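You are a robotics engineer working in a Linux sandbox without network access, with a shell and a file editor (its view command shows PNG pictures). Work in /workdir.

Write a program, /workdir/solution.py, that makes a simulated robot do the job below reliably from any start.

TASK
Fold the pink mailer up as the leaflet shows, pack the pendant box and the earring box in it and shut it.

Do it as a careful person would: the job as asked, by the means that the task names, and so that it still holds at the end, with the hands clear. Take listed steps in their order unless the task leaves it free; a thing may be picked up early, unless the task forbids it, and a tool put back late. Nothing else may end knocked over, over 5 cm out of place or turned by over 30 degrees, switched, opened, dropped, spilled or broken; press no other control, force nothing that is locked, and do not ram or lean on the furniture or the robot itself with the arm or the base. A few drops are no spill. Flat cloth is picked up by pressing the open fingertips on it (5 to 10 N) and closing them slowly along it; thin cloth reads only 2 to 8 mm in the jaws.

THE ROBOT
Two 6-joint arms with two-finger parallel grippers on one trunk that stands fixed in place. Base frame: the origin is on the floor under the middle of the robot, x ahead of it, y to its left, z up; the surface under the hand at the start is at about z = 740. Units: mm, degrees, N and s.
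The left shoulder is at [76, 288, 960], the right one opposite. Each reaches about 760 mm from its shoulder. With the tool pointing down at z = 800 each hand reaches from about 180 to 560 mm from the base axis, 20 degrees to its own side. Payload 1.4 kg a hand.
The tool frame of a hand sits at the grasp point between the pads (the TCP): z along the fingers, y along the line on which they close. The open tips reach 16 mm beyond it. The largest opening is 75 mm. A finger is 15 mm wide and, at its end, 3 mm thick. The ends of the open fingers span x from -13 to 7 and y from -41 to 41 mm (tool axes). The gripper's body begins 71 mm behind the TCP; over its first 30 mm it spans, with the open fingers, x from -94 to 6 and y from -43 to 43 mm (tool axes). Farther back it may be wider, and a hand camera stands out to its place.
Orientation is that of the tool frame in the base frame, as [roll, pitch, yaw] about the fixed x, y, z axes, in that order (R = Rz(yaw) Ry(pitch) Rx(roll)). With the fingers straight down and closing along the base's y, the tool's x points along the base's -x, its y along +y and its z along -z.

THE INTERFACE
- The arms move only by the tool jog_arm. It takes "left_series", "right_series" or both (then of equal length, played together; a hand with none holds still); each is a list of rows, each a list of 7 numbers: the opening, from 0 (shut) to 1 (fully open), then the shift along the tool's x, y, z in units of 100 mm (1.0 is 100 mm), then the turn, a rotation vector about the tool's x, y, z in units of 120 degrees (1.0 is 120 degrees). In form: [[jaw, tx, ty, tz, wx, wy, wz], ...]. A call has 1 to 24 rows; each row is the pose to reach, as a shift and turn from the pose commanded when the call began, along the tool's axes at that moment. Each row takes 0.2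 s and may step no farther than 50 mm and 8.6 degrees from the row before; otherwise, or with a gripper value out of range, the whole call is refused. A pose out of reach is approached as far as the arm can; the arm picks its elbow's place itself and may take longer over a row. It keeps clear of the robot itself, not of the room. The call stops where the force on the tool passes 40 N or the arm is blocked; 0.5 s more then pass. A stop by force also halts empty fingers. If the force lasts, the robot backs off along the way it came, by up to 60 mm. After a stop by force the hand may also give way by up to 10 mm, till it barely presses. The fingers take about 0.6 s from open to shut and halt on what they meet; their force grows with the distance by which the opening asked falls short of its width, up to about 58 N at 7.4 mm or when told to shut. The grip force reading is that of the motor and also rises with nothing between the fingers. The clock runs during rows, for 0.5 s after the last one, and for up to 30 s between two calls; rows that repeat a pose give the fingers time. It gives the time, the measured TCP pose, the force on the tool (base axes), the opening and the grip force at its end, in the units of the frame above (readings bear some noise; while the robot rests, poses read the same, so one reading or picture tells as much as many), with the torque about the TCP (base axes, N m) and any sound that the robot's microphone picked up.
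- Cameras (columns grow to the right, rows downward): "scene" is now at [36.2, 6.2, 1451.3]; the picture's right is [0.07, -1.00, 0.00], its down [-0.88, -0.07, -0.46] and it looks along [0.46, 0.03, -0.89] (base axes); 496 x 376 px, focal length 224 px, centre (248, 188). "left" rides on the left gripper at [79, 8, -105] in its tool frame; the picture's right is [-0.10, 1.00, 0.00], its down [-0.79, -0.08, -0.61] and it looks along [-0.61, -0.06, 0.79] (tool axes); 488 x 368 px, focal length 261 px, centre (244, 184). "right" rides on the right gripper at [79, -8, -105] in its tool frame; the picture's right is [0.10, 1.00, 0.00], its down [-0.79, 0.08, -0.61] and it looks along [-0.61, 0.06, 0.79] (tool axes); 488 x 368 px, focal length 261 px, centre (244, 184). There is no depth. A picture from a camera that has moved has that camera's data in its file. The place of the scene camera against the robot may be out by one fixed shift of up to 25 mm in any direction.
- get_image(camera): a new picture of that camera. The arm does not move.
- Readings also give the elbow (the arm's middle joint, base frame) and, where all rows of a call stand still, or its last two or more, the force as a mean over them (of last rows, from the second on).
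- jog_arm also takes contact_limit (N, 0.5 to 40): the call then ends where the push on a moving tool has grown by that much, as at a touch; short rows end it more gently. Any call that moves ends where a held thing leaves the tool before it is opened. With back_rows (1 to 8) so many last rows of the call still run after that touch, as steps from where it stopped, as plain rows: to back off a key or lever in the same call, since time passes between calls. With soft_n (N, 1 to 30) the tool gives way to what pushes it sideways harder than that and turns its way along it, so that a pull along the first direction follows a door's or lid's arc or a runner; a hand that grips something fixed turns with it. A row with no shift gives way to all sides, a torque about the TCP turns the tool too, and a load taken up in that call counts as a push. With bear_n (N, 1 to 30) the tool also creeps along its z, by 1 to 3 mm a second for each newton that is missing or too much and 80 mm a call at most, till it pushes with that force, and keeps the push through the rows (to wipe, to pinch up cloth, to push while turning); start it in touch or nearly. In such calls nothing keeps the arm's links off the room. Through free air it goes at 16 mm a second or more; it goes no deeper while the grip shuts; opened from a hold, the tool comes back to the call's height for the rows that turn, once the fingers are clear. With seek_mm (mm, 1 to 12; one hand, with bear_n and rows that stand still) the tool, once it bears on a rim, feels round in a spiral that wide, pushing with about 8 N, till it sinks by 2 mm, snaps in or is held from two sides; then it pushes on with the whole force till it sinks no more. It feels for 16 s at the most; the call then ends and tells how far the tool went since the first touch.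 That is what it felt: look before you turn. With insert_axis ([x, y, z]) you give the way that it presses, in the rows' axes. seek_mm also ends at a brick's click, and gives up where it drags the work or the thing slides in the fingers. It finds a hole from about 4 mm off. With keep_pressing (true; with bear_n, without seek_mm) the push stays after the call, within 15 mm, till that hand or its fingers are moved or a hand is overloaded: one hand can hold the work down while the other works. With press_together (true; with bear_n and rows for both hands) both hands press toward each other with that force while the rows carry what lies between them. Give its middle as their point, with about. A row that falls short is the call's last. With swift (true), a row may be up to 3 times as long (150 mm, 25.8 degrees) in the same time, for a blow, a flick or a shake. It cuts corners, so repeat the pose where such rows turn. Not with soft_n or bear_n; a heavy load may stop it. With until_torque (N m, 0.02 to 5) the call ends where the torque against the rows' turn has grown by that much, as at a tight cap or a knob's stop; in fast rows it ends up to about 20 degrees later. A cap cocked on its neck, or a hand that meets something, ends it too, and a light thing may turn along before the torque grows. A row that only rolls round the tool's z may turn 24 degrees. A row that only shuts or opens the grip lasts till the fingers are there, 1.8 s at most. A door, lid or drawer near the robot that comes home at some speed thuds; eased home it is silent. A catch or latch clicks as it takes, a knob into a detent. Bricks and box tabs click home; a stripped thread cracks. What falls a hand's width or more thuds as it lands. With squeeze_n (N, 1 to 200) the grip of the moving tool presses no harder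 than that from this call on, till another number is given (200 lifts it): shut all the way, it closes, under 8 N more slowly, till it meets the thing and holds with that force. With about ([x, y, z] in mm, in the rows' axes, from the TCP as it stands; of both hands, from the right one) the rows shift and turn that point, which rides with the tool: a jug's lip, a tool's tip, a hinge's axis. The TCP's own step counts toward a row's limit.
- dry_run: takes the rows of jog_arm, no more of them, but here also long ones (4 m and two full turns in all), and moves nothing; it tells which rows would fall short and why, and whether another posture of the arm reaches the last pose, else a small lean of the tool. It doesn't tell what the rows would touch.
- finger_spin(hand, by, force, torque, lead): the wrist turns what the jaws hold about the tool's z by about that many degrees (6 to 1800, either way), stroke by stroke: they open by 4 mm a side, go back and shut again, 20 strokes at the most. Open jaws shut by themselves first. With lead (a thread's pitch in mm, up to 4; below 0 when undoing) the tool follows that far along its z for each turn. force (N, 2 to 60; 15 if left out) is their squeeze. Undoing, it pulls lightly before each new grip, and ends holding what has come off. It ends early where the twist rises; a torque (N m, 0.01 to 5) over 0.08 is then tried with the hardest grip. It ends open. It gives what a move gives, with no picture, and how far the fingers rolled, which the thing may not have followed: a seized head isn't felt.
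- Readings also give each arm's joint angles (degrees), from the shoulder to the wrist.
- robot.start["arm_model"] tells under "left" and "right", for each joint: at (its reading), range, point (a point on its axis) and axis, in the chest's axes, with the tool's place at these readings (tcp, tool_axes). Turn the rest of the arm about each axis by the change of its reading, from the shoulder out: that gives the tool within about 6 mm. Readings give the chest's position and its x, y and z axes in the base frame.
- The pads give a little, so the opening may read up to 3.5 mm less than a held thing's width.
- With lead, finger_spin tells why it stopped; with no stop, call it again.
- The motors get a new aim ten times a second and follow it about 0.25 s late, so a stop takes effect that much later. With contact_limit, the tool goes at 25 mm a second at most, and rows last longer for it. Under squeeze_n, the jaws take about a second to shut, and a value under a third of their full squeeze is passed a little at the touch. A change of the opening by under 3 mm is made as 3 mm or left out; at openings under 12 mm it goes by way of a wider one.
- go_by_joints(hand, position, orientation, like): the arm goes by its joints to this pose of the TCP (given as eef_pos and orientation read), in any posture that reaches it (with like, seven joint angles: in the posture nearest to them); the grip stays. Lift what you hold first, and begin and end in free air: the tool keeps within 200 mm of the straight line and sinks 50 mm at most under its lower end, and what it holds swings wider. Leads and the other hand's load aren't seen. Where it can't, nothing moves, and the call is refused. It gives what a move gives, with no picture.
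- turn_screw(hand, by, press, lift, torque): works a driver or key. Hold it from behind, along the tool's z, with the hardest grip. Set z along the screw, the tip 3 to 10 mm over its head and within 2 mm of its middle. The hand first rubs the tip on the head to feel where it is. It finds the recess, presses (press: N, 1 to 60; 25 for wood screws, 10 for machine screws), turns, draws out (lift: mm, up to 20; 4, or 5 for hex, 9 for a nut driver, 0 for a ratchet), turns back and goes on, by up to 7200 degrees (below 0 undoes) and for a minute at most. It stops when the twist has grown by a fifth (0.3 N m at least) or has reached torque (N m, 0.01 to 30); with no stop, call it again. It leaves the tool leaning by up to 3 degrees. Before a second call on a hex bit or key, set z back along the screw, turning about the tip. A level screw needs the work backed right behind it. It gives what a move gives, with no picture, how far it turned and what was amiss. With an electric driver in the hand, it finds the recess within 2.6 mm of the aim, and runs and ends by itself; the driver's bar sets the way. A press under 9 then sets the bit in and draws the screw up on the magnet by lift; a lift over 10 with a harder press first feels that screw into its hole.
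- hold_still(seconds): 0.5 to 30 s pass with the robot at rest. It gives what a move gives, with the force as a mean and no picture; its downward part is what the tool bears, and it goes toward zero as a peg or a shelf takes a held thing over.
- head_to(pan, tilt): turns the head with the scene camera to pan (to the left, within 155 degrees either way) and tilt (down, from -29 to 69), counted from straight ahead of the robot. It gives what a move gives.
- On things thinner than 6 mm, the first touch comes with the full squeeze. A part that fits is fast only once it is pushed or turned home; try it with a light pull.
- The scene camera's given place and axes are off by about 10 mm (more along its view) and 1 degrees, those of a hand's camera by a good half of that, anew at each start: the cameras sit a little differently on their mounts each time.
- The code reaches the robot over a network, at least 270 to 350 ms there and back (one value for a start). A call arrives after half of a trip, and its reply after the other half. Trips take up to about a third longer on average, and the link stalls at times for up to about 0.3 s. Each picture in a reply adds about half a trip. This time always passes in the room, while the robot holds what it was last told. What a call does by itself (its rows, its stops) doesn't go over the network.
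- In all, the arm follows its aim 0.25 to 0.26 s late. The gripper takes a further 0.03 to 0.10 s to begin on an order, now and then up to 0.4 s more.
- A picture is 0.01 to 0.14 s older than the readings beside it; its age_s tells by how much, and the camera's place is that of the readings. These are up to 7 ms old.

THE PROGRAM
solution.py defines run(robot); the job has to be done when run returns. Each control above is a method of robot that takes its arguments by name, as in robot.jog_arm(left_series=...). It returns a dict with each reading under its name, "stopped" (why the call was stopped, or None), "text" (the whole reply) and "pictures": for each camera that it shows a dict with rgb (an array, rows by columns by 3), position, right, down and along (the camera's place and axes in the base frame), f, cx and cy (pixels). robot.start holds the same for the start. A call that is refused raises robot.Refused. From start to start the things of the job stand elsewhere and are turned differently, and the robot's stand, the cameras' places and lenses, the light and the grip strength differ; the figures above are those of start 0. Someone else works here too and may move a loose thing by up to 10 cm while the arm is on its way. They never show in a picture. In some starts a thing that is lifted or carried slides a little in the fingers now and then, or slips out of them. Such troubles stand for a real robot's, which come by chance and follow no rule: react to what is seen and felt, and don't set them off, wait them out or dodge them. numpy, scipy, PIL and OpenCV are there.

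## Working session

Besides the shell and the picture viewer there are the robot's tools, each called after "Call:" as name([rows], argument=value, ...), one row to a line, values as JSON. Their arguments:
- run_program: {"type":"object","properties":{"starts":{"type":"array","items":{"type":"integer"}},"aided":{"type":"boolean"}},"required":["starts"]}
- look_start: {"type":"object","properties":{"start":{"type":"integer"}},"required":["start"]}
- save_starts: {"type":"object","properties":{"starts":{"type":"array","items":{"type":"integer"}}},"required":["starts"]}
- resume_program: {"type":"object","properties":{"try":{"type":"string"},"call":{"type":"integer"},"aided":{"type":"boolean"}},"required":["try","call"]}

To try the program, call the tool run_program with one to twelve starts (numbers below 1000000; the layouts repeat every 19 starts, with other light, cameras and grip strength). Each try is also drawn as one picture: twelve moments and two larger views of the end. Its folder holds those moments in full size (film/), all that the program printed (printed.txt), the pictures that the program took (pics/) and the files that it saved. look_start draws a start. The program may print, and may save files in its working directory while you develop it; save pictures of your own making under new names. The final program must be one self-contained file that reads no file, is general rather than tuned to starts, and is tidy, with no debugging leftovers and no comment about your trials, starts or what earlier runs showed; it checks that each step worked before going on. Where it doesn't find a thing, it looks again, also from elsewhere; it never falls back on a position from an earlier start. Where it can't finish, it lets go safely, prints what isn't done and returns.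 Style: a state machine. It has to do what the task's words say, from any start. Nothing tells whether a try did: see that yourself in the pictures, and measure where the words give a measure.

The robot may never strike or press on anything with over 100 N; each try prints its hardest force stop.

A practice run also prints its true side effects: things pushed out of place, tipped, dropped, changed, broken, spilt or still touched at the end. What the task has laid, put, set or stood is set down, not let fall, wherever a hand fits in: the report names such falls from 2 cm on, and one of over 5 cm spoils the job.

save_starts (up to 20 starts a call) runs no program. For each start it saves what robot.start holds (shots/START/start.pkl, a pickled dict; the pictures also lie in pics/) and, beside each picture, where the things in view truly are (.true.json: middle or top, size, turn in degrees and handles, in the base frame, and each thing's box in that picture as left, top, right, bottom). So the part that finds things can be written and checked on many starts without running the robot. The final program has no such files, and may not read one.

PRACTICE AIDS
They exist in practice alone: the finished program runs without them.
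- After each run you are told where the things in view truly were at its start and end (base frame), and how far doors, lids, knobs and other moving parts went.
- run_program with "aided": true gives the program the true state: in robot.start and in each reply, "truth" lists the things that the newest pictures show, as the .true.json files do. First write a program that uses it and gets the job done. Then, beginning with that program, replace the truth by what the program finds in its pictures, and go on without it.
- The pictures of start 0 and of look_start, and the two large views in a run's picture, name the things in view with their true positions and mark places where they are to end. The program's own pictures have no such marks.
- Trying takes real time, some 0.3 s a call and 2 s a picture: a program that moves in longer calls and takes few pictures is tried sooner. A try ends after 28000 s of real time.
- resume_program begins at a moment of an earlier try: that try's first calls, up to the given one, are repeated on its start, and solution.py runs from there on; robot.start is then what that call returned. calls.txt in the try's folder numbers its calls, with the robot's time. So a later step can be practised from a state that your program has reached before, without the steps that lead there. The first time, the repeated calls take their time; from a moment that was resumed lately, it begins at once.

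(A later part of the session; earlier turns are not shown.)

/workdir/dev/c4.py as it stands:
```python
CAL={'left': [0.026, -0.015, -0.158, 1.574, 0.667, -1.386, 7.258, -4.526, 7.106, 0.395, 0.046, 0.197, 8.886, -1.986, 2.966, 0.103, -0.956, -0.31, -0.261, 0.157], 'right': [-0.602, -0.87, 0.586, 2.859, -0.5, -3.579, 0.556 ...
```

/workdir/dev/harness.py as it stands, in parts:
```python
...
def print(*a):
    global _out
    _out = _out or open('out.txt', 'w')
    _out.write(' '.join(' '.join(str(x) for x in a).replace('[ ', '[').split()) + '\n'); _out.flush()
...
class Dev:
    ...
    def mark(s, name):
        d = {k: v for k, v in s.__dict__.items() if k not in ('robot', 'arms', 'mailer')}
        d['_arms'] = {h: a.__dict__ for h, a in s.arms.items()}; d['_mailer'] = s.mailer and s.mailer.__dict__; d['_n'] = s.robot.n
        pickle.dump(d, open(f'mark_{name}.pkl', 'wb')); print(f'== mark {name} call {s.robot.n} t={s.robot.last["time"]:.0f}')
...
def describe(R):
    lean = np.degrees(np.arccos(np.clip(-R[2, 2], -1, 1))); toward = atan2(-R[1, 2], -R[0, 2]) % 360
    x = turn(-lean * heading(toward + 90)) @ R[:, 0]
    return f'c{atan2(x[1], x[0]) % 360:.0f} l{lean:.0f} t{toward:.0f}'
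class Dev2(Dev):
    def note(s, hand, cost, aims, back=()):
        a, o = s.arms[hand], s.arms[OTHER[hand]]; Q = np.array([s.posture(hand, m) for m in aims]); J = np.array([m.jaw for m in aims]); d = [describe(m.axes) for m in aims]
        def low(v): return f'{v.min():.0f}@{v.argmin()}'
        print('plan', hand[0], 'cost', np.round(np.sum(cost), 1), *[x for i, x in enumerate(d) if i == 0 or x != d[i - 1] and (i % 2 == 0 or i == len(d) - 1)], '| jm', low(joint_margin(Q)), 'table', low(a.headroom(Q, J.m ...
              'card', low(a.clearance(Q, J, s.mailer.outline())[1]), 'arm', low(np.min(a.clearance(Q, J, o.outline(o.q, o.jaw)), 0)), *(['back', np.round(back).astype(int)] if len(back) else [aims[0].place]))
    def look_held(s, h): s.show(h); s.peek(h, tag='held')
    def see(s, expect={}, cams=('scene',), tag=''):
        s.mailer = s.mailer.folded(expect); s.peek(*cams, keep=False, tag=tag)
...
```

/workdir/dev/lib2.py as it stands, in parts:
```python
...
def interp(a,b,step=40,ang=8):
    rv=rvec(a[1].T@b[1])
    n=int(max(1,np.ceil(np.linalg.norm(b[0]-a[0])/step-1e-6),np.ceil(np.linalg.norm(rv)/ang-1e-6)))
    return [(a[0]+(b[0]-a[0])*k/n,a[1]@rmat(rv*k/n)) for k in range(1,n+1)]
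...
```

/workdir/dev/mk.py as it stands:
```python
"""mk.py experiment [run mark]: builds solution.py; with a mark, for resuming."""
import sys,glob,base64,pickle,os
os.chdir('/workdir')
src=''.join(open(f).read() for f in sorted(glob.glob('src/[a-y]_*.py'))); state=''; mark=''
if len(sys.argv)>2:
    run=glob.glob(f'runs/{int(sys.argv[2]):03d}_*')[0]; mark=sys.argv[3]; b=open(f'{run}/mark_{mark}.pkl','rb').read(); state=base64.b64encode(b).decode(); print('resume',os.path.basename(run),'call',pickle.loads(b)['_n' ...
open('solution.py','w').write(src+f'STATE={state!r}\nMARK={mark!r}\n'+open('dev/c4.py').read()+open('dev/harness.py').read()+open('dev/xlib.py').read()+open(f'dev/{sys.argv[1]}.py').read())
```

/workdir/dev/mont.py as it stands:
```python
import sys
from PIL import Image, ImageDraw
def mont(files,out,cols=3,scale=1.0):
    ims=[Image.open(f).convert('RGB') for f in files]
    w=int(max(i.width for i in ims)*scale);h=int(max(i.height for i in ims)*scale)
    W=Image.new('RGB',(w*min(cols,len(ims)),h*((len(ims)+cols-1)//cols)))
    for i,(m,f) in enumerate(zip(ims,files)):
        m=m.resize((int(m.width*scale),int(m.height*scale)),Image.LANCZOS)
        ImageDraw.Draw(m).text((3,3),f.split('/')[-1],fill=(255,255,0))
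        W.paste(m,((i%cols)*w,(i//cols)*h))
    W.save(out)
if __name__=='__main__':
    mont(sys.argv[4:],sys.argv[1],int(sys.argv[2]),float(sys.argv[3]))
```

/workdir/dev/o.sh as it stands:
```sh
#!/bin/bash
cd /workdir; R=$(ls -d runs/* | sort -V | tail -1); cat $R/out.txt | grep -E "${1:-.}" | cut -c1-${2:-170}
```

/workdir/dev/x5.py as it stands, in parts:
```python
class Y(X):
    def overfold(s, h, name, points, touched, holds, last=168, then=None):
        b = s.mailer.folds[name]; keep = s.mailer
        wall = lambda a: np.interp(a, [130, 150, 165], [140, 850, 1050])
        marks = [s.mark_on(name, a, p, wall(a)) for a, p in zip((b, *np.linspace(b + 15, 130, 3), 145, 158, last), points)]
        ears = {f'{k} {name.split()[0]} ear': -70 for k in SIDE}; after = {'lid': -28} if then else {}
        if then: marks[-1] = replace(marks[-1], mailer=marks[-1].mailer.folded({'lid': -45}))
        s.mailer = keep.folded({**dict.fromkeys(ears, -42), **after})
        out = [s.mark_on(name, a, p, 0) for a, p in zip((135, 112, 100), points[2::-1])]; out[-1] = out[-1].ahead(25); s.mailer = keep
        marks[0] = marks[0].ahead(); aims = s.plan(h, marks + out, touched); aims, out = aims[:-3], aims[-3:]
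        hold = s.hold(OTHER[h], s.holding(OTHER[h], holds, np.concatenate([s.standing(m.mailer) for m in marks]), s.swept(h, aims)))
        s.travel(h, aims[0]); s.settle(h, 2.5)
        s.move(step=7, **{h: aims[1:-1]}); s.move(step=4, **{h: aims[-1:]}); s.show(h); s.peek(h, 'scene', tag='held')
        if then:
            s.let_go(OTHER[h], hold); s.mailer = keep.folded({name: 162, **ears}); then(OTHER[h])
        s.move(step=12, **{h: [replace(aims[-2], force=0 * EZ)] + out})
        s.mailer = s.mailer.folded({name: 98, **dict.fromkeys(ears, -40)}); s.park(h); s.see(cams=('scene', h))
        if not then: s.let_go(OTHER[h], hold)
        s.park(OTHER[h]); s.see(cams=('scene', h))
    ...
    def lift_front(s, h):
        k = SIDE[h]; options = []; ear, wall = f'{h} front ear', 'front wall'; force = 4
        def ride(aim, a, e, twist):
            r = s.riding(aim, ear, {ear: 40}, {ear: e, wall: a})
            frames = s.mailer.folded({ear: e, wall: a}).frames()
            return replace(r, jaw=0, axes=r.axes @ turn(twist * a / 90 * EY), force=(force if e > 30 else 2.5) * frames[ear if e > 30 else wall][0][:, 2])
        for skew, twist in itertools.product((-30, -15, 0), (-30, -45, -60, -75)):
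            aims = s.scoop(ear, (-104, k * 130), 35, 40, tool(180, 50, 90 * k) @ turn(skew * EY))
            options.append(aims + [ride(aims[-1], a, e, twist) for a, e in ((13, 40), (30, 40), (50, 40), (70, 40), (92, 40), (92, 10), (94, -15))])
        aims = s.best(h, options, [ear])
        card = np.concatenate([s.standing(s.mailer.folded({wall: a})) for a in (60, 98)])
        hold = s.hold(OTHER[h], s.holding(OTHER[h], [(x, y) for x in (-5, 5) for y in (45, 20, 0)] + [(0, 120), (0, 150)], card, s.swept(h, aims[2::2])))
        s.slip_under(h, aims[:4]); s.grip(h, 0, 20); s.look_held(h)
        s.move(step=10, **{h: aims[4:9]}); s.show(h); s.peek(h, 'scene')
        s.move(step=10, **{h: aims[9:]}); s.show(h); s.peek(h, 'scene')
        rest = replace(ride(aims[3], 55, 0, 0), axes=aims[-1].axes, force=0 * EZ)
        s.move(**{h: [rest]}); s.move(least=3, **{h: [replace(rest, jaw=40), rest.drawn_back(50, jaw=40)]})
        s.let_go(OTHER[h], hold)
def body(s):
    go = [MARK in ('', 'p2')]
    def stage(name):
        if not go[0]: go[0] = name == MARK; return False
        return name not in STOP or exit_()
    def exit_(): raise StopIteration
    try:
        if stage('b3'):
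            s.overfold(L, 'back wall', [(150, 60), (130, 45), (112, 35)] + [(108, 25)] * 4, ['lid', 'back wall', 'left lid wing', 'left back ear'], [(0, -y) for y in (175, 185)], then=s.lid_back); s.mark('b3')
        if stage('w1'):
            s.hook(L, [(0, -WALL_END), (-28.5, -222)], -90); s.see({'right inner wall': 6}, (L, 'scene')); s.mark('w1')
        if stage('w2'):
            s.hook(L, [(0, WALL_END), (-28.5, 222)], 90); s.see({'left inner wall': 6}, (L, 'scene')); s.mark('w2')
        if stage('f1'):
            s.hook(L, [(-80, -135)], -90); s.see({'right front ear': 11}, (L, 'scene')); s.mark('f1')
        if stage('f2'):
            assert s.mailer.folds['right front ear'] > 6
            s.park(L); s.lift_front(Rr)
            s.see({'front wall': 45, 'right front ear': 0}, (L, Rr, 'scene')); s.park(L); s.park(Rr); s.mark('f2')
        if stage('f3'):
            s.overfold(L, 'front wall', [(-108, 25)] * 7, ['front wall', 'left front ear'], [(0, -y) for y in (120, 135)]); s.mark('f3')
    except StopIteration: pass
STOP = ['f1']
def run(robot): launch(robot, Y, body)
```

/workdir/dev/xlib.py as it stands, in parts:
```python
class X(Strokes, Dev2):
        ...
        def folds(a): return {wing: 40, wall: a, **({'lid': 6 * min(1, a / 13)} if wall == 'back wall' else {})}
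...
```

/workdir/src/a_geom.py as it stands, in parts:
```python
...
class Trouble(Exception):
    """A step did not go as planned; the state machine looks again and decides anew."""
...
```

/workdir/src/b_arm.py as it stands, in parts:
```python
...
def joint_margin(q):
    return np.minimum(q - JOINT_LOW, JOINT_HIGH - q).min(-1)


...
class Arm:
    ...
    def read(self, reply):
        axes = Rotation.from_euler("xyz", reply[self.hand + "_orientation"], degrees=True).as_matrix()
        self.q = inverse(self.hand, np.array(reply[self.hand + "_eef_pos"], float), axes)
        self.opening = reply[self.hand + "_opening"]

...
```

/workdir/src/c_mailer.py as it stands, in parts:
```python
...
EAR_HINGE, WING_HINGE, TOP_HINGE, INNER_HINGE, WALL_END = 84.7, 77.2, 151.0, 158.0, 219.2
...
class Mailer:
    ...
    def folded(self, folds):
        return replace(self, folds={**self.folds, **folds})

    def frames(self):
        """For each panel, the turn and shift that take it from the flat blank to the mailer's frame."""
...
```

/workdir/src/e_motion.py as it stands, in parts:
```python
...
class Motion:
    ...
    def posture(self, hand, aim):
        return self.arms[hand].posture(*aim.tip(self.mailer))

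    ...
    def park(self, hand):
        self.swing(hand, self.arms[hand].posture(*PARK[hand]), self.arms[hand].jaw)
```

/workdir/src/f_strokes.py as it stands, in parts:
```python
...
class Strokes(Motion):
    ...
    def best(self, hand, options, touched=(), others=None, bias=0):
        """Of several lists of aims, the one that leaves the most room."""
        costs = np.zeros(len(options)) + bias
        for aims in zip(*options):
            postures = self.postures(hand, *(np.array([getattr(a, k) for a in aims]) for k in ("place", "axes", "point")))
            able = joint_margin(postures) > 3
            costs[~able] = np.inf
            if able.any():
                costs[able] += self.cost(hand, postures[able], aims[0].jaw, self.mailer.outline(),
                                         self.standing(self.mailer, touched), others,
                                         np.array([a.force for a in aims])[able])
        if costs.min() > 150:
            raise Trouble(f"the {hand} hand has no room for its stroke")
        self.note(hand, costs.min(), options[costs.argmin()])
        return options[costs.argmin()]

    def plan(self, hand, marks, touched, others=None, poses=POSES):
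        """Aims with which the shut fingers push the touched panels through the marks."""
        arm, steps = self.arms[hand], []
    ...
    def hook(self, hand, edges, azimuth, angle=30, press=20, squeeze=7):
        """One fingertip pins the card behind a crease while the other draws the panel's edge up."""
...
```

```bash
cd /workdir; python3 - <<'E'
t=open('dev/x5.py').read()
t=t.replace("STOP = ['f1']","STOP = ['f2'] if FAKE_RUN else []").replace("def body(s):\n","def body(s):\n    global STOP\n    STOP = []\n").replace("STOP = ['f2'] if FAKE_RUN else []\n","")
t=t.replace("""        if stage('w2'):
            s.hook(L, [(0, WALL_END), (-28.5, 222)], 90); s.see({'left inner wall': 6}, (L, 'scene')); s.mark('w2')
""","")
open('dev/x5.py','w').write(t)
E
python3 dev/mk.py x5 29 p2; python3 dev/fake.py; cat /tmp/out.txt | cut -c1-220 | grep -v " at \[" | tail -n +6
```

```text
resume 029_start4 call 74
FAILED rk(L); s.lift_front(Rr)
               ~~~~~~~~~~~~^^^^
  File "solution.py", line 1038, in lift_front
    aims = s.best(h, options, [ear])
  File "solution.py", line 650, in best
    raise Trouble(f"the {hand} hand has no room for its stroke")
sol.Trouble: the right hand has no room for its stroke

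fake end 36 calls 95 s
== mark w1 call 111 t=78
plan l cost 0.0 c180 l2 t270 c180 l28 t90 | jm 49@1 table 47@1 body 49@0 card 30@0 arm 245@0 [-80. -61. 3.]
== mark f1 call 122 t=91
Traceback (most recent call last): File "solution.py", line 887, in launch try: body(job) ~~~~^^^^^ File "solution.py", line 1064, in body s.park(L); s.lift_front(Rr) ~~~~~~~~~~~~^^^^ File "solution.py", line 1038, in li
```

```bash
cd /workdir; python3 - <<'E'
t=open('src/f_strokes.py').read()
t=t.replace('''        if costs.min() > 150:
            raise Trouble(f"the {hand} hand has no room for its stroke")
        self.note(hand, costs.min(), options[costs.argmin()])
''','''        self.note(hand, costs.min(), options[costs.argmin()])
        if costs.min() > 150:
            self.explain(hand, options)
            raise Trouble(f"the {hand} hand has no room for its stroke")
''')
open('src/f_strokes.py','w').write(t)
t=open('dev/harness.py').read()
t=t.replace("    def look_held(s, h)","""    def explain(s, h, options):
        for aims in options[:16]:
            Q = np.array([s.posture(h, m) for m in aims]); jm = joint_margin(Q); k = jm.argmin(); print('  opt', jm.astype(int), Q[k].astype(int), describe(aims[k].axes))
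    def look_held(s, h)""")
open('dev/harness.py','w').write(t)
E
python3 dev/mk.py x5 29 p2; python3 dev/fake.py >/dev/null; cat /tmp/out.txt | cut -c1-220 | grep -v " at \[" | tail -n +9 | head -14
```

```text
resume 029_start4 call 74
plan r cost inf c166 l56 t233 c158 l50 t236 c142 l33 t256 c130 l31 t313 c74 l28 t262 | jm -46@10 table 18@3 body -19@0 card 21@8 arm 174@6 [-104. -137. 2.3]
opt [29 31 37 34 35 27 21 19 21 -15 -46] [51 38 105 7 75 164] c74 l28 t262
opt [29 31 37 34 34 25 18 15 17 -15 -44] [52 44 84 37 81 162] c75 l13 t273
opt [29 31 37 34 33 23 15 11 9 -18 -45] [54 59 53 68 87 163] c75 l5 t29
opt [29 31 37 34 33 21 11 6 -18 -23 -46] [56 93 -14 117 92 164] c76 l20 t64
opt [43 44 46 46 40 32 26 23 25 -18 -49] [49 40 119 -22 70 167] c73 l43 t259
opt [43 44 46 46 39 30 23 20 21 -15 -46] [51 38 105 8 75 164] c74 l27 t263
opt [43 44 46 46 38 29 20 16 17 -15 -44] [53 45 83 38 81 162] c75 l12 t274
opt [43 44 46 46 37 27 17 12 9 -18 -45] [55 60 51 70 87 163] c75 l6 t34
opt [54 55 52 53 46 38 31 27 24 -26 -54] [48 48 126 -53 66 172] c73 l58 t257
opt [54 55 52 53 45 36 28 24 25 -18 -49] [49 39 118 -19 70 167] c73 l42 t259
opt [54 55 52 53 44 33 25 20 20 -15 -46] [51 39 102 11 76 164] c74 l27 t263
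opt [54 55 52 53 43 32 22 17 16 -16 -45] [53 46 80 40 82 163] c75 l11 t275
Traceback (most recent call last): File "solution.py", line 888, in launch try: body(job) ~~~~^^^^^ File "solution.py", line 1068, in body s.park(L); s.lift_front(Rr) ~~~~~~~~~~~~^^^^ File "solution.py", line 1042, in li
```

```bash
cd /workdir; python3 - <<'E'
t=open('dev/x5.py').read()
t=t.replace("s.hook(L, [(-80, -135)], -90); s.see({'right front ear': 11}","s.hook(L, [(-80, 135)], 90); s.see({'left front ear': 11}")
t=t.replace("assert s.mailer.folds['right front ear'] > 6","assert s.mailer.folds['left front ear'] > 6").replace("s.park(L); s.lift_front(Rr)","s.park(L); s.lift_front(L)").replace("'right front ear': 0}","'left front ear': 0}")
t=t.replace("[(x, y) for x in (-5, 5) for y in (45, 20, 0)] + [(0, 120), (0, 150)]","[(x, -k * y) for x in (-5, 5) for y in (45, 20, 0, 110)]")
open('dev/x5.py','w').write(t)
E
python3 dev/mk.py x5 29 p2; python3 dev/fake.py; cat /tmp/out.txt | cut -c1-220 | grep -v " at \[" | tail -n +7 | head -24
```

```text
resume 029_start4 call 74
fake end 65 calls 183 s
plan l cost 0.3 c180 l2 t90 c180 l28 t270 | jm 50@0 table 47@1 body 50@1 card 23@0 arm 408@1 [-80. 61. 3.]
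== mark f1 call 122 t=94
plan l cost 19.6 c180 l50 t90 c191 l49 t93 c217 l35 t96 c230 l15 t44 c285 l11 t85 | jm 26@0 table 23@3 body 29@4 card -4@8 arm 460@5 [-104. 137. 2.3]
plan r cost 9.0 c180 l30 t180 | jm 38@0 table 50@0 body 89@0 card 9@0 arm 149@0 [ 5. -110. 3.]
== mark f2 call 149 t=145
plan l cost 4.0 c270 l12 t220 | jm 17@1 table 64@6 body 22@0 card 25@6 arm 405@1 back [14 5 0 0 0 0 0 0 0 0]
plan r cost 27.8 c120 l30 t300 | jm 16@0 table 25@0 body 83@0 card 10@0 arm 266@0 [ 0. -135. 3.]
== mark f3 call 166 t=183
```

```bash
cd /workdir; python3 - <<'E'
t=open('dev/x5.py').read()
t=t.replace("itertools.product((-30, -15, 0), (-30, -45, -60, -75))","itertools.product((-30, -15, 0, 15), (0, -15, -30, -45, -60))")
t=t.replace("[(x, -k * y) for x in (-5, 5) for y in (45, 20, 0, 110)]","[(x, -k * y) for x in (-5, 5) for y in (45, 20, 0)] + [(x, -k * y) for x in (-20, -10) for y in (110, 125)]")
t=t.replace("[(0, -y) for y in (120, 135)]","[(x, -y) for x in (-15, 0) for y in (120, 140)]")
open('dev/x5.py','w').write(t)
E
python3 dev/mk.py x5 29 p2; python3 dev/fake.py; cat /tmp/out.txt | cut -c1-220 | grep -v " at \[" | tail -n +9 | head -24
```

```text
resume 029_start4 call 74
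fake end 65 calls 182 s
plan l cost 24.9 c180 l50 t90 c190 l49 t90 c215 l40 t85 c230 l30 t47 c286 l27 t97 | jm 17@8 table 23@3 body 30@3 card -7@8 arm 460@5 [-104. 137. 2.3]
plan r cost 9.3 c150 l30 t150 | jm 26@0 table 50@0 body 71@0 card 12@0 arm 142@0 [-20. -125. 3.]
== mark f2 call 149 t=144
plan l cost 4.0 c270 l12 t220 | jm 17@1 table 64@6 body 22@0 card 25@6 arm 405@1 back [14 5 0 0 0 0 0 0 0 0]
plan r cost 19.7 c120 l30 t300 | jm 17@0 table 25@0 body 85@0 card 14@0 arm 271@0 [ 0. -140. 3.]
== mark f3 call 166 t=182
```

```bash
cd /workdir; python3 - <<'E'
t=open('dev/x5.py').read()
t=t.replace("((13, 40), (30, 40), (50, 40), (70, 40), (92, 40), (92, 10), (94, -15))","((13, 40), (30, 38), (50, 28), (70, 16), (90, 4), (93, -8), (94, -20))")
t=t.replace("force=(force if e > 30 else 2.5) * frames[ear if e > 30 else wall][0][:, 2])","force=np.interp(e, [0, 40], [2.5, force]) * frames[ear][0][:, 2])")
open('dev/x5.py','w').write(t)
E
python3 dev/mk.py x5 29 p2; python3 dev/fake.py; cat /tmp/out.txt | cut -c1-220 | grep -v " at \[" | tail -n +9 | head -2
```

```text
resume 029_start4 call 74
fake end 66 calls 182 s
plan l cost 3.1 c180 l50 t90 c190 l49 t90 c224 l48 t94 c266 l30 t86 c291 l26 t102 | jm 26@0 table 23@3 body 30@3 card 18@4 arm 447@5 [-104. 137. 2.3]
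plan r cost 9.3 c150 l30 t150 | jm 26@0 table 50@0 body 71@0 card 12@0 arm 142@0 [-20. -125. 3.]
```

Call:
resume_program(try="029_start4", call=74, aided=true)

```text
start 4: the program ran to its end; ended at 308 s after 52 calls; force stops 0; side effects: none; picture: runs/045_start4/film.png
truly, at the start (base frame, mm): pink mailer middle [424.0, -25.0, 741.0], turned -105.0 degrees; pendant box middle [517.0, -282.0, 757.0], turned -56.0 degrees; pink mailer inside top [428.0, -26.0, 743.0], turned -105.0 degrees; earring box middle [430.0, -341.0, 757.0], turned -56.0 degrees; pink mailer left inner wall middle [472.0, 158.0, 741.0], turned to 0.0 degrees (shut 90.0, open 0.0); pink mailer left front ear middle [370.0, 101.0, 741.0], turned to -0.0 degrees (shut 90.0, open 0.0); pink mailer left wall top middle [463.0, 125.0, 741.0], turned to 0.0 degrees (shut 90.0, open 0.0); pink mailer left outer wall middle [454.0, 91.0, 741.0], turned to -0.0 degrees (shut 90.0, open 0.0); order board middle [476.0, -310.0, 744.0], turned -56.0 degrees; pink mailer right inner wall middle [376.0, -208.0, 741.0], turned to 0.0 degrees (shut 90.0, open 0.0); pink mailer right wall top middle [384.0, -175.0, 741.0], turned to 0.0 degrees (shut 90.0, open 0.0); pink mailer front wall middle [341.0, -3.0, 741.0], turned to 0.0 degrees (shut 90.0, open 0.0)
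truly, at the end (base frame, mm): pink mailer middle [379.0, 166.0, 741.0], turned -124.0 degrees; pendant box middle [517.0, -282.0, 757.0], turned -56.0 degrees; pink mailer inside top [382.0, 164.0, 743.0], turned -124.0 degrees; earring box middle [430.0, -341.0, 757.0], turned -56.0 degrees; pink mailer left front ear middle [370.0, 303.0, 742.0], turned to 1.1 degrees (shut 90.0, open 0.0); pink mailer front wall middle [308.0, 214.0, 742.0], turned to 0.0 degrees (shut 90.0, open 0.0); pink mailer left outer wall middle [446.0, 265.0, 742.0], turned to 0.0 degrees (shut 90.0, open 0.0); pink mailer left wall top middle [465.0, 294.0, 742.0], turned to 0.0 degrees (shut 90.0, open 0.0); pink mailer left inner wall middle [484.0, 323.0, 742.0], turned to -0.1 degrees (shut 90.0, open 0.0); pink mailer left lid wing middle [468.0, 225.0, 857.0], turned to 20.2 degrees (shut 90.0, open 0.0); pink mailer lid middle [419.0, 138.0, 857.0], turned to -2.0 degrees (shut 90.0, open 0.0); pink mailer back wall middle [422.0, 137.0, 773.0], turned to 93.4 degrees (shut 90.0, open 0.0); pink mailer right front ear middle [248.0, 123.0, 742.0], turned to 1.0 degrees (shut 90.0, open 0.0); pink mailer tuck flap middle [418.0, 140.0, 937.0], turned to 0.1 degrees (shut 90.0, open 0.0); pink mailer right outer wall middle [311.0, 66.0, 742.0], turned to 0.1 degrees (shut 90.0, open 0.0); pink mailer right lid wing middle [371.0, 52.0, 857.0], turned to -20.8 degrees (shut 90.0, open 0.0)
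truly, parts that move: pink mailer left inner wall turns from 90 (shut) to 0 (open) degrees: 0 at the start, -0.1 to 0 on the way, -0.1 at the end; pink mailer left front ear turns from 90 (shut) to 0 (open) degrees: -0 at the start, -0 to 1.1 on the way, 1.1 at the end; pink mailer left wall top turns from 90 (shut) to 0 (open) degrees: 0 at the start, 0 to 0.1 on the way, 0 at the end; pink mailer left outer wall turns from 90 (shut) to 0 (open) degrees: -0 at the start, -0 to 0.8 on the way, 0 at the end; pink mailer right inner wall turns from 90 (shut) to 0 (open) degrees: 0 at the start, -0.1 to 1.6 on the way, 1.6 at the end; pink mailer right wall top turns from 90 (shut) to 0 (open) degrees: 0 at the start, -0.4 to 1.2 on the way, 0.8 at the end; pink mailer front wall turns from 90 (shut) to 0 (open) degrees: 0 at the start, 0 to 4.9 on the way, 0 at the end; pink mailer right outer wall turns from 90 (shut) to 0 (open) degrees: 0 at the start, -0.1 to 0.8 on the way, 0.1 at the end
FAILED Traceback (most recent call last):
  File "solution.py", line 888, in launch
    try: body(job)
         ~~~~^^^^^
  File "solution.py", line 1067, in body
    assert s.mailer.folds['left front ear'] > 6
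           ^^^^^^^^^^^^^^^^^^^^^^^^^^^^^^^^^^^^
AssertionError
```

```bash
cd /workdir; dev/o.sh "^[^p]" 200
```

```text
82 l at [5.8 26.6 25.4] err [8.5 2.8 4.2] load [-5.4 -0.7 -23.5] op 0.0
#84 held true 409.0 236.2 -0.8 bw=162 lbe=-73 lw=20 rbe=-73
87 r at [-56.1 -84. 58.3] err [-8.9 -10.8 -22. ] load [2.6 2. 2.3] op 0.0
#88 held true 408.3 236.2 -1.0 bw=162 L=-16 lbe=-79 lw=20 rbe=-79 rw=-44
#97 true 401.3 238.6 1.6 bw=100 L=-2 lbe=-45 lw=20 rbe=-40 rw=-21
#100 true 401.3 238.6 1.6 bw=100 L=-2 lbe=-45 lw=20 rbe=-40 rw=-21
== mark b3 call 100 t=253
105 l at [-20.6 -185.2 7.1] err [-0.8 -0. 0.6] load [0.4 3. -3.5] op 73.8
107 l at [-20.2 -187. 6.2] err [-4.1 0.4 -2.8] load [ 0.5 -1.5 -21.1] op 72.1
108 l at [-24.6 -175.5 20. ] err [-11. 9.7 -9.5] load [-0.7 -0.8 -16.5] op 55.8
#109 held true 401.1 241.3 1.5 bw=99 L=-2 lbe=-45 lw=20 rbe=-45 rw=-21
#113 true 401.3 242.8 1.4 bw=98 L=-2 lbe=-45 lw=20 rbe=-45 rw=-21 riw=2
== mark w1 call 113 t=280
118 l at [-77.2 91.9 4.1] err [0.9 -4.6 1.2] load [-0.1 -2.4 -2.9] op 75.1
120 l at [-77.9 91.9 2.4] err [-0.2 1.5 -1.3] load [ 0.1 2.2 -20.9] op 73.4
121 l at [-54.5 56. 13.2] err [24.2 -33.9 -9.7] load [ 1.5 6.4 -12.5] op 58.8
#122 held true 381.9 163.3 -33.4 fw=4 bw=96 L=-2 lbe=-45 lw=20 rbe=-45 rw=-21 riw=2 tilt 4 z 745.0
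#126 true 378.6 165.9 -34.0 bw=93 L=-2 lbe=-45 lw=20 rbe=-45 rw=-21 riw=2
== mark f1 call 126 t=306
Traceback (most recent call last): File "solution.py", line 888, in launch try: body(job) ~~~~^^^^^ File "solution.py", line 1067, in body assert s.mailer.folds['left front ear'] > 6 ^^^^^^^^^^^^^^^^^
```

```bash
cd /workdir; dev/o.sh "^p" 200 | tail -2; ls runs/045_start4/pics/*.png | tail -8; python3 dev/mont.py v/a.png 3 1 $(ls runs/045_start4/pics/*.png | sort -V | tail -6 | head -3) runs/045_start4/film/09* runs/045_start4/film/10* runs/045_start4/film/11*
```

```text
plan l cost 31.7 c180 l20 t187 c185 l34 t128 | jm 46@1 table 44@1 body 69@1 card 1@1 arm 246@0 [-28.5 -148. 3. ]
plan l cost 17.5 c180 l2 t90 c180 l28 t270 | jm 48@0 table 47@1 body 41@0 card 4@0 arm 409@1 [-80. 61. 3.]
runs/045_start4/pics/131_scene.png
runs/045_start4/pics/132_left.png
runs/045_start4/pics/142_left.png
runs/045_start4/pics/145_left.png
runs/045_start4/pics/146_scene.png
runs/045_start4/pics/156_left.png
runs/045_start4/pics/159_left.png
runs/045_start4/pics/160_scene.png
```

View /workdir/v/a.png

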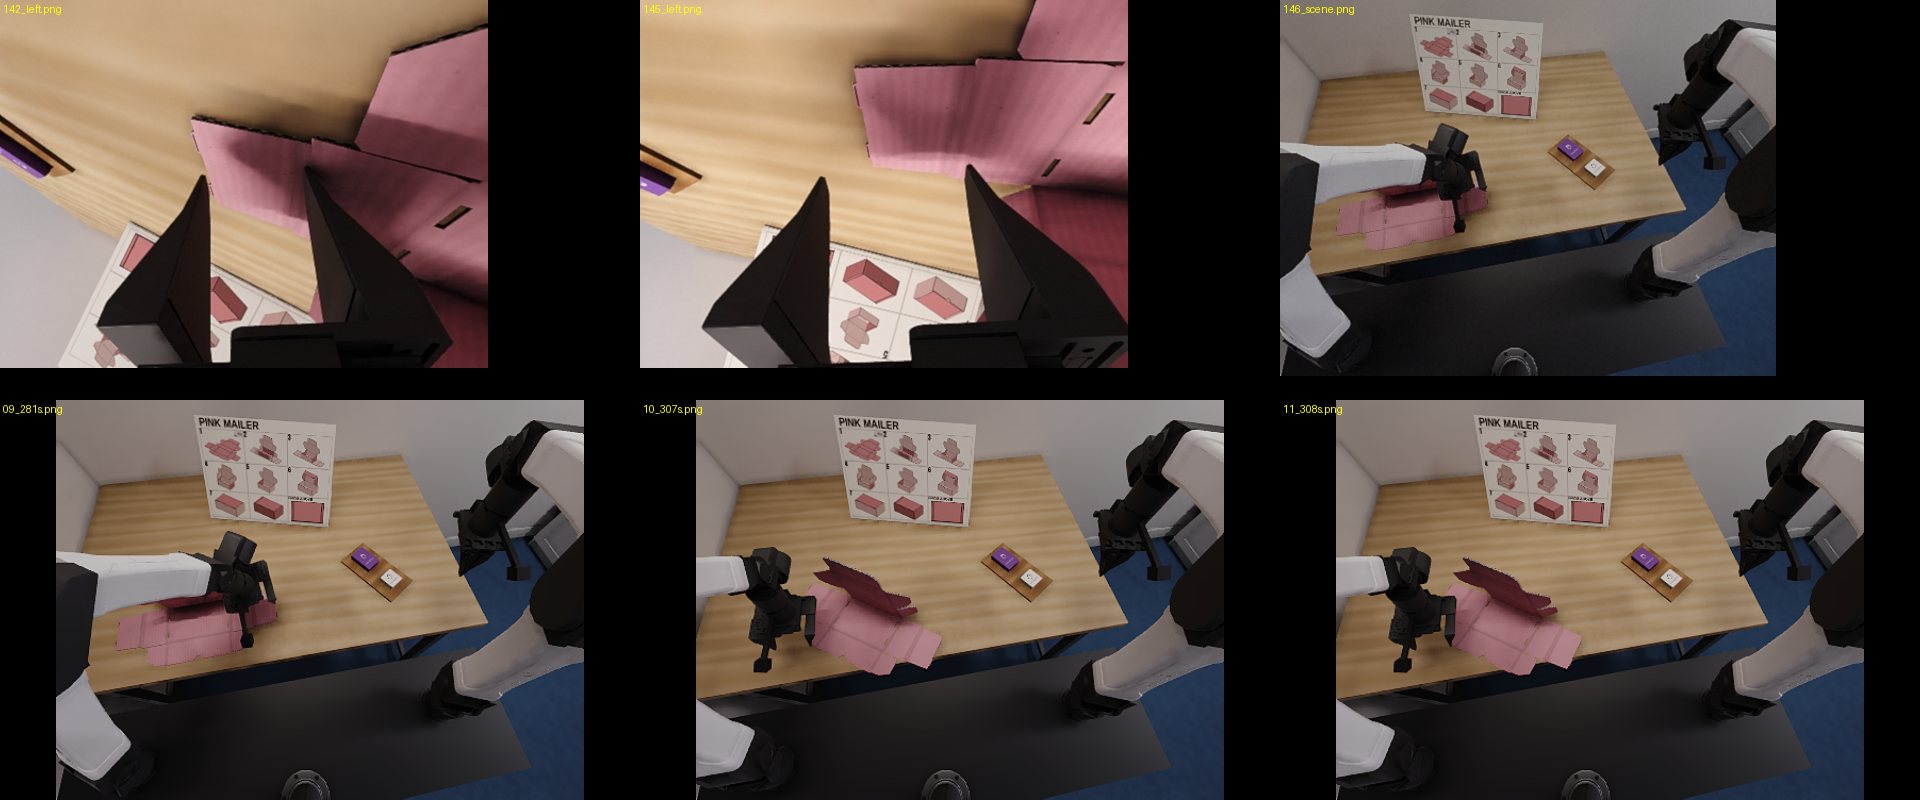

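```bash
cd /workdir; python3 - <<'E'
t=open('dev/x5.py').read()
a=t.index("        if stage('b3'):"); b=t.index("        if stage('w1'):")
b3=t[a:b].replace(", then=s.lid_back",", bend=True"); t=t[:a]+t[b:]
t=t.replace("    except StopIteration: pass", b3+"    except StopIteration: pass")
t=t.replace("last=168, then=None):","last=168, then=None, bend=False):")
t=t.replace("after = {'lid': -28} if then else {}","after = {'lid': -20} if bend else {}")
t=t.replace("        if then: marks[-1] = replace(marks[-1], mailer=marks[-1].mailer.folded({'lid': -45}))","        if bend: marks[-2:] = [replace(m, mailer=m.mailer.folded({'lid': a})) for m, a in zip(marks[-2:], (-20, -36))]")
t=t.replace("        if stage('w1'):\n            s.hook","        if stage('w1'):\n            s.park(Rr); s.hook")
t=t.replace("[(0, -y) for y in (175, 185)], bend","[(x, -y) for x in (-10, 0) for y in (120, 140, 175, 185)], bend")
open('dev/x5.py','w').write(t)
E
python3 dev/mk.py x5 29 p2; python3 dev/fake.py; cat /tmp/out.txt | cut -c1-220 | grep -v " at \[" 
```

```text
resume 029_start4 call 74
fake end 62 calls 180 s
plan l cost 2.2 c180 l20 t187 c185 l34 t128 | jm 47@1 table 44@1 body 70@0 card 23@1 arm 250@0 [-28.5 -148. 3. ]
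== mark w1 call 87 t=23
plan l cost 0.0 c180 l2 t90 c180 l28 t270 | jm 50@0 table 47@1 body 50@1 card 37@1 arm 408@1 [-80. 61. 3.]
== mark f1 call 98 t=39
plan l cost 3.1 c180 l50 t90 c190 l49 t90 c224 l48 t94 c266 l30 t86 c291 l26 t102 | jm 26@0 table 23@3 body 30@3 card 18@4 arm 447@5 [-104. 137. 2.3]
plan r cost 6.2 c330 l20 t330 | jm 16@0 table 60@0 body 68@0 card 17@0 arm 82@0 [-20. -125. 3.]
== mark f2 call 126 t=94
plan l cost 4.3 c270 l12 t220 c270 l12 t180 c270 l12 t140 c270 l12 t120 | jm 22@0 table 69@6 body 22@0 card 25@6 arm 466@0 back [14 6 0 0 0 0 0 0 0 0]
plan r cost 14.1 c120 l30 t300 | jm 17@0 table 25@0 body 85@0 card 16@0 arm 271@0 [ 0. -140. 3.]
== mark f3 call 143 t=132
plan l cost 19.6 c195 l46 t100 c150 l24 t60 c150 l24 t40 c150 l24 t20 c180 l36 t80 c195 l55 t100 | jm 14@1 table 47@6 body 96@9 card -29@3 arm 446@0 back [6 0 0 0 0 0 0 0 3 16]
plan r cost 10.2 c270 l30 t270 | jm 66@0 table 50@0 body 115@0 card 18@0 arm 134@0 [-10. -185. 3.]
== mark b3 call 162 t=180
```

Call:
resume_program(try="029_start4", call=74, aided=true)

```text
start 4: the program ran to its end; ended at 331 s after 71 calls; force stops 0; side effects: mailer right side is still touched; mailer right inner is still touched; picture: runs/046_start4/film.png
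truly, at the start (base frame, mm): pink mailer middle [424.0, -25.0, 741.0], turned -105.0 degrees; pendant box middle [517.0, -282.0, 757.0], turned -56.0 degrees; pink mailer inside top [428.0, -26.0, 743.0], turned -105.0 degrees; earring box middle [430.0, -341.0, 757.0], turned -56.0 degrees; pink mailer left inner wall middle [472.0, 158.0, 741.0], turned to 0.0 degrees (shut 90.0, open 0.0); pink mailer left front ear middle [370.0, 101.0, 741.0], turned to -0.0 degrees (shut 90.0, open 0.0); pink mailer left wall top middle [463.0, 125.0, 741.0], turned to 0.0 degrees (shut 90.0, open 0.0); pink mailer left outer wall middle [454.0, 91.0, 741.0], turned to -0.0 degrees (shut 90.0, open 0.0); order board middle [476.0, -310.0, 744.0], turned -56.0 degrees; pink mailer right inner wall middle [376.0, -208.0, 741.0], turned to 0.0 degrees (shut 90.0, open 0.0); pink mailer right wall top middle [384.0, -175.0, 741.0], turned to 0.0 degrees (shut 90.0, open 0.0); pink mailer front wall middle [341.0, -3.0, 741.0], turned to 0.0 degrees (shut 90.0, open 0.0)
truly, at the end (base frame, mm): pink mailer middle [409.0, 238.0, 741.0], turned -89.0 degrees; pink mailer inside top [413.0, 238.0, 743.0], turned -89.0 degrees; earring box middle [430.0, -341.0, 757.0], turned -56.0 degrees; pink mailer right wall top middle [411.0, 83.0, 741.0], turned to -1.1 degrees (shut 90.0, open 0.0); pink mailer right outer wall middle [410.0, 118.0, 741.0], turned to -0.0 degrees (shut 90.0, open 0.0); pink mailer right inner wall middle [411.0, 49.0, 744.0], turned to 5.7 degrees (shut 90.0, open 0.0); pink mailer front wall middle [352.0, 238.0, 773.0], turned to 84.7 degrees (shut 90.0, open 0.0); pink mailer right front ear middle [345.0, 130.0, 771.0], turned to -19.4 degrees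 (shut 90.0, open 0.0); pink mailer right back ear middle [476.0, 132.0, 770.0], turned to -18.5 degrees (shut 90.0, open 0.0); pink mailer left front ear middle [343.0, 345.0, 771.0], turned to -19.5 degrees (shut 90.0, open 0.0); pink mailer right lid wing middle [483.0, 139.0, 856.0], turned to 0.1 degrees (shut 90.0, open 0.0); pink mailer back wall middle [468.0, 239.0, 773.0], turned to 80.6 degrees (shut 90.0, open 0.0); pink mailer left outer wall middle [407.0, 358.0, 742.0], turned to 0.0 degrees (shut 90.0, open 0.0); pink mailer lid middle [481.0, 239.0, 855.0], turned to 0.3 degrees (shut 90.0, open 0.0); pink mailer left lid wing middle [472.0, 338.0, 857.0], turned to 20.2 degrees (shut 90.0, open 0.0); pink mailer left wall top middle [407.0, 393.0, 742.0], turned to 0.1 degrees (shut 90.0, open 0.0)
truly, parts that move: pink mailer left inner wall turns from 90 (shut) to 0 (open) degrees: 0 at the start, 0 to 0 on the way, 0 at the end; pink mailer left front ear turns from 90 (shut) to 0 (open) degrees: -0 at the start, -35.4 to 38.8 on the way, -19.5 at the end; pink mailer left wall top turns from 90 (shut) to 0 (open) degrees: 0 at the start, 0 to 0.1 on the way, 0.1 at the end; pink mailer left outer wall turns from 90 (shut) to 0 (open) degrees: -0 at the start, -0.2 to 0.2 on the way, 0 at the end; pink mailer right inner wall turns from 90 (shut) to 0 (open) degrees: 0 at the start, -0.2 to 26.3 on the way, 5.7 at the end; pink mailer right wall top turns from 90 (shut) to 0 (open) degrees: 0 at the start, -1.5 to 4.3 on the way, -1.1 at the end; pink mailer front wall turns from 90 (shut) to 0 (open) degrees: 0 at the start, 0 to 152.1 on the way, 84.7 at the end; pink mailer right outer wall turns from 90 (shut) to 0 (open) degrees: 0 at the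 start, -0.2 to 2.7 on the way, -0 at the end
FAILED  File "solution.py", line 562, in swing
    for q in self.route(hand, goal, max(jaw, arm.jaw)):
             ~~~~~~~~~~^^^^^^^^^^^^^^^^^^^^^^^^^^^^^^^
  File "solution.py", line 554, in route
    raise Trouble(f"the {hand} hand finds no free way")
<run_path>.Trouble: the left hand finds no free way
```

```bash
cd /workdir; dev/o.sh "^[^p]" 200
```

```text
79 l at [-21.1 -187.5 6.6] err [-1.3 -2.4 0.2] load [0.7 3.3 -3.6] op 72.1
81 l at [-21. -189.4 6.1] err [-4.4 0.3 -2.9] load [ 0.8 -1.6 -21.5] op 69.7
82 l at [-22.2 -182.3 22.4] err [-7.9 3.7 -6.7] load [-1.1 0.8 -14.9] op 62.2
#83 held true 408.7 238.8 -0.9 bw=80 lbe=-18 lw=20 rbe=-18 rwt=4 riw=26
#87 true 409.0 240.7 -1.2 bw=80 lbe=-18 lw=20 rbe=-18 riw=8
== mark w1 call 87 t=207
92 l at [-75.9 92.1 4.1] err [2.1 -4.4 1.1] load [-0.2 -2.3 -3.6] op 75.1
94 l at [-76.3 91.8 2.5] err [0. 1.1 -1.4] load [ 0.1 2.2 -21.1] op 73.4
95 l at [-76.1 80.7 16.4] err [0.6 -9.2 -7.1] load [ 0.8 3.3 -17.4] op 49.3
#96 held true 411.4 237.2 -0.1 bw=80 lfe=7 lbe=-18 lw=20 rbe=-18 riw=8
#100 true 411.5 238.0 -0.1 bw=80 lfe=7 lbe=-18 lw=20 rbe=-18 riw=8
== mark f1 call 100 t=232
table at [0. 0. -0.8]
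115 l at [-101.5 129.2 12.2] err [0.8 -0.1 -0.5] load [-0.1 0.1 -0.1] op 23.5
117 l at [-104.2 91.9 6.6] err [-2.1 -1.4 0.1] load [0.4 -0.8 1.1] op 2.4
#118 held true 411.3 237.8 -0.1 fw=3 bw=80 lfe=39 lbe=-18 lw=20 rbe=-18 riw=8
120 l at [-52.2 92.1 52.6] err [3. -4. 2.] load [2.4 0.3 -1.6] op 2.7
#122 true 411.5 237.0 -0.1 fw=90 bw=80 lfe=3 lbe=-18 lw=20 rbe=-18 row=3 riw=8 tilt 3 z 746.0
123 l at [-52.3 92.9 50.8] err [4.4 -2. 0.1] load [1.3 1.9 -0. ] op 2.4
#125 true 411.8 237.1 -0.3 fw=95 bw=80 lfe=-20 lbe=-18 lw=20 rbe=-18 row=2 riw=8 tilt 2 z 745.0
#131 true 407.7 238.4 1.1 fw=52 bw=81 lfe=-2 lbe=-18 lw=20 rbe=-18 riw=8
== mark f2 call 134 t=299
142 l at [-9.3 21.3 24.7] err [-9.9 -3.2 7.5] load [ 8.7 1.6 -31.3] op 0.0
#144 held true 408.7 238.1 0.7 fw=152 bw=81 lfe=-35 lbe=-18 lw=20 rfe=-35 rbe=-18 riw=6
in (120, 140)]); s.mark('f3') ~~~~~~~~~~^^^^^^^^^^^^^^^^^^^^^^^^^^^^^^^^^^^^^^^^^^^^^^^^^^^^^^^^^^^^^^^^^^^^^^^^^^^^^^^^^^^^^^^^^^^^^^^^^^^^^^^^^^^^^^^^^^^^^^ File "solution.py", line 1018, in overfol
```

```bash
cd /workdir; sed -n '141,143p' runs/046_start4/calls.txt | cut -c1-260; sed -n '81,83p' runs/045_start4/calls.txt | cut -c1-260; python3 dev/mont.py v/a.png 2 1.5 $(ls runs/046_start4/pics/*.png | sort -V | tail -2)
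```

```text
141 325.5 s jog_arm
142 327.0 s jog_arm
143 327.3 s get_image
81 206.8 s jog_arm
82 209.0 s jog_arm
83 209.4 s get_image
```

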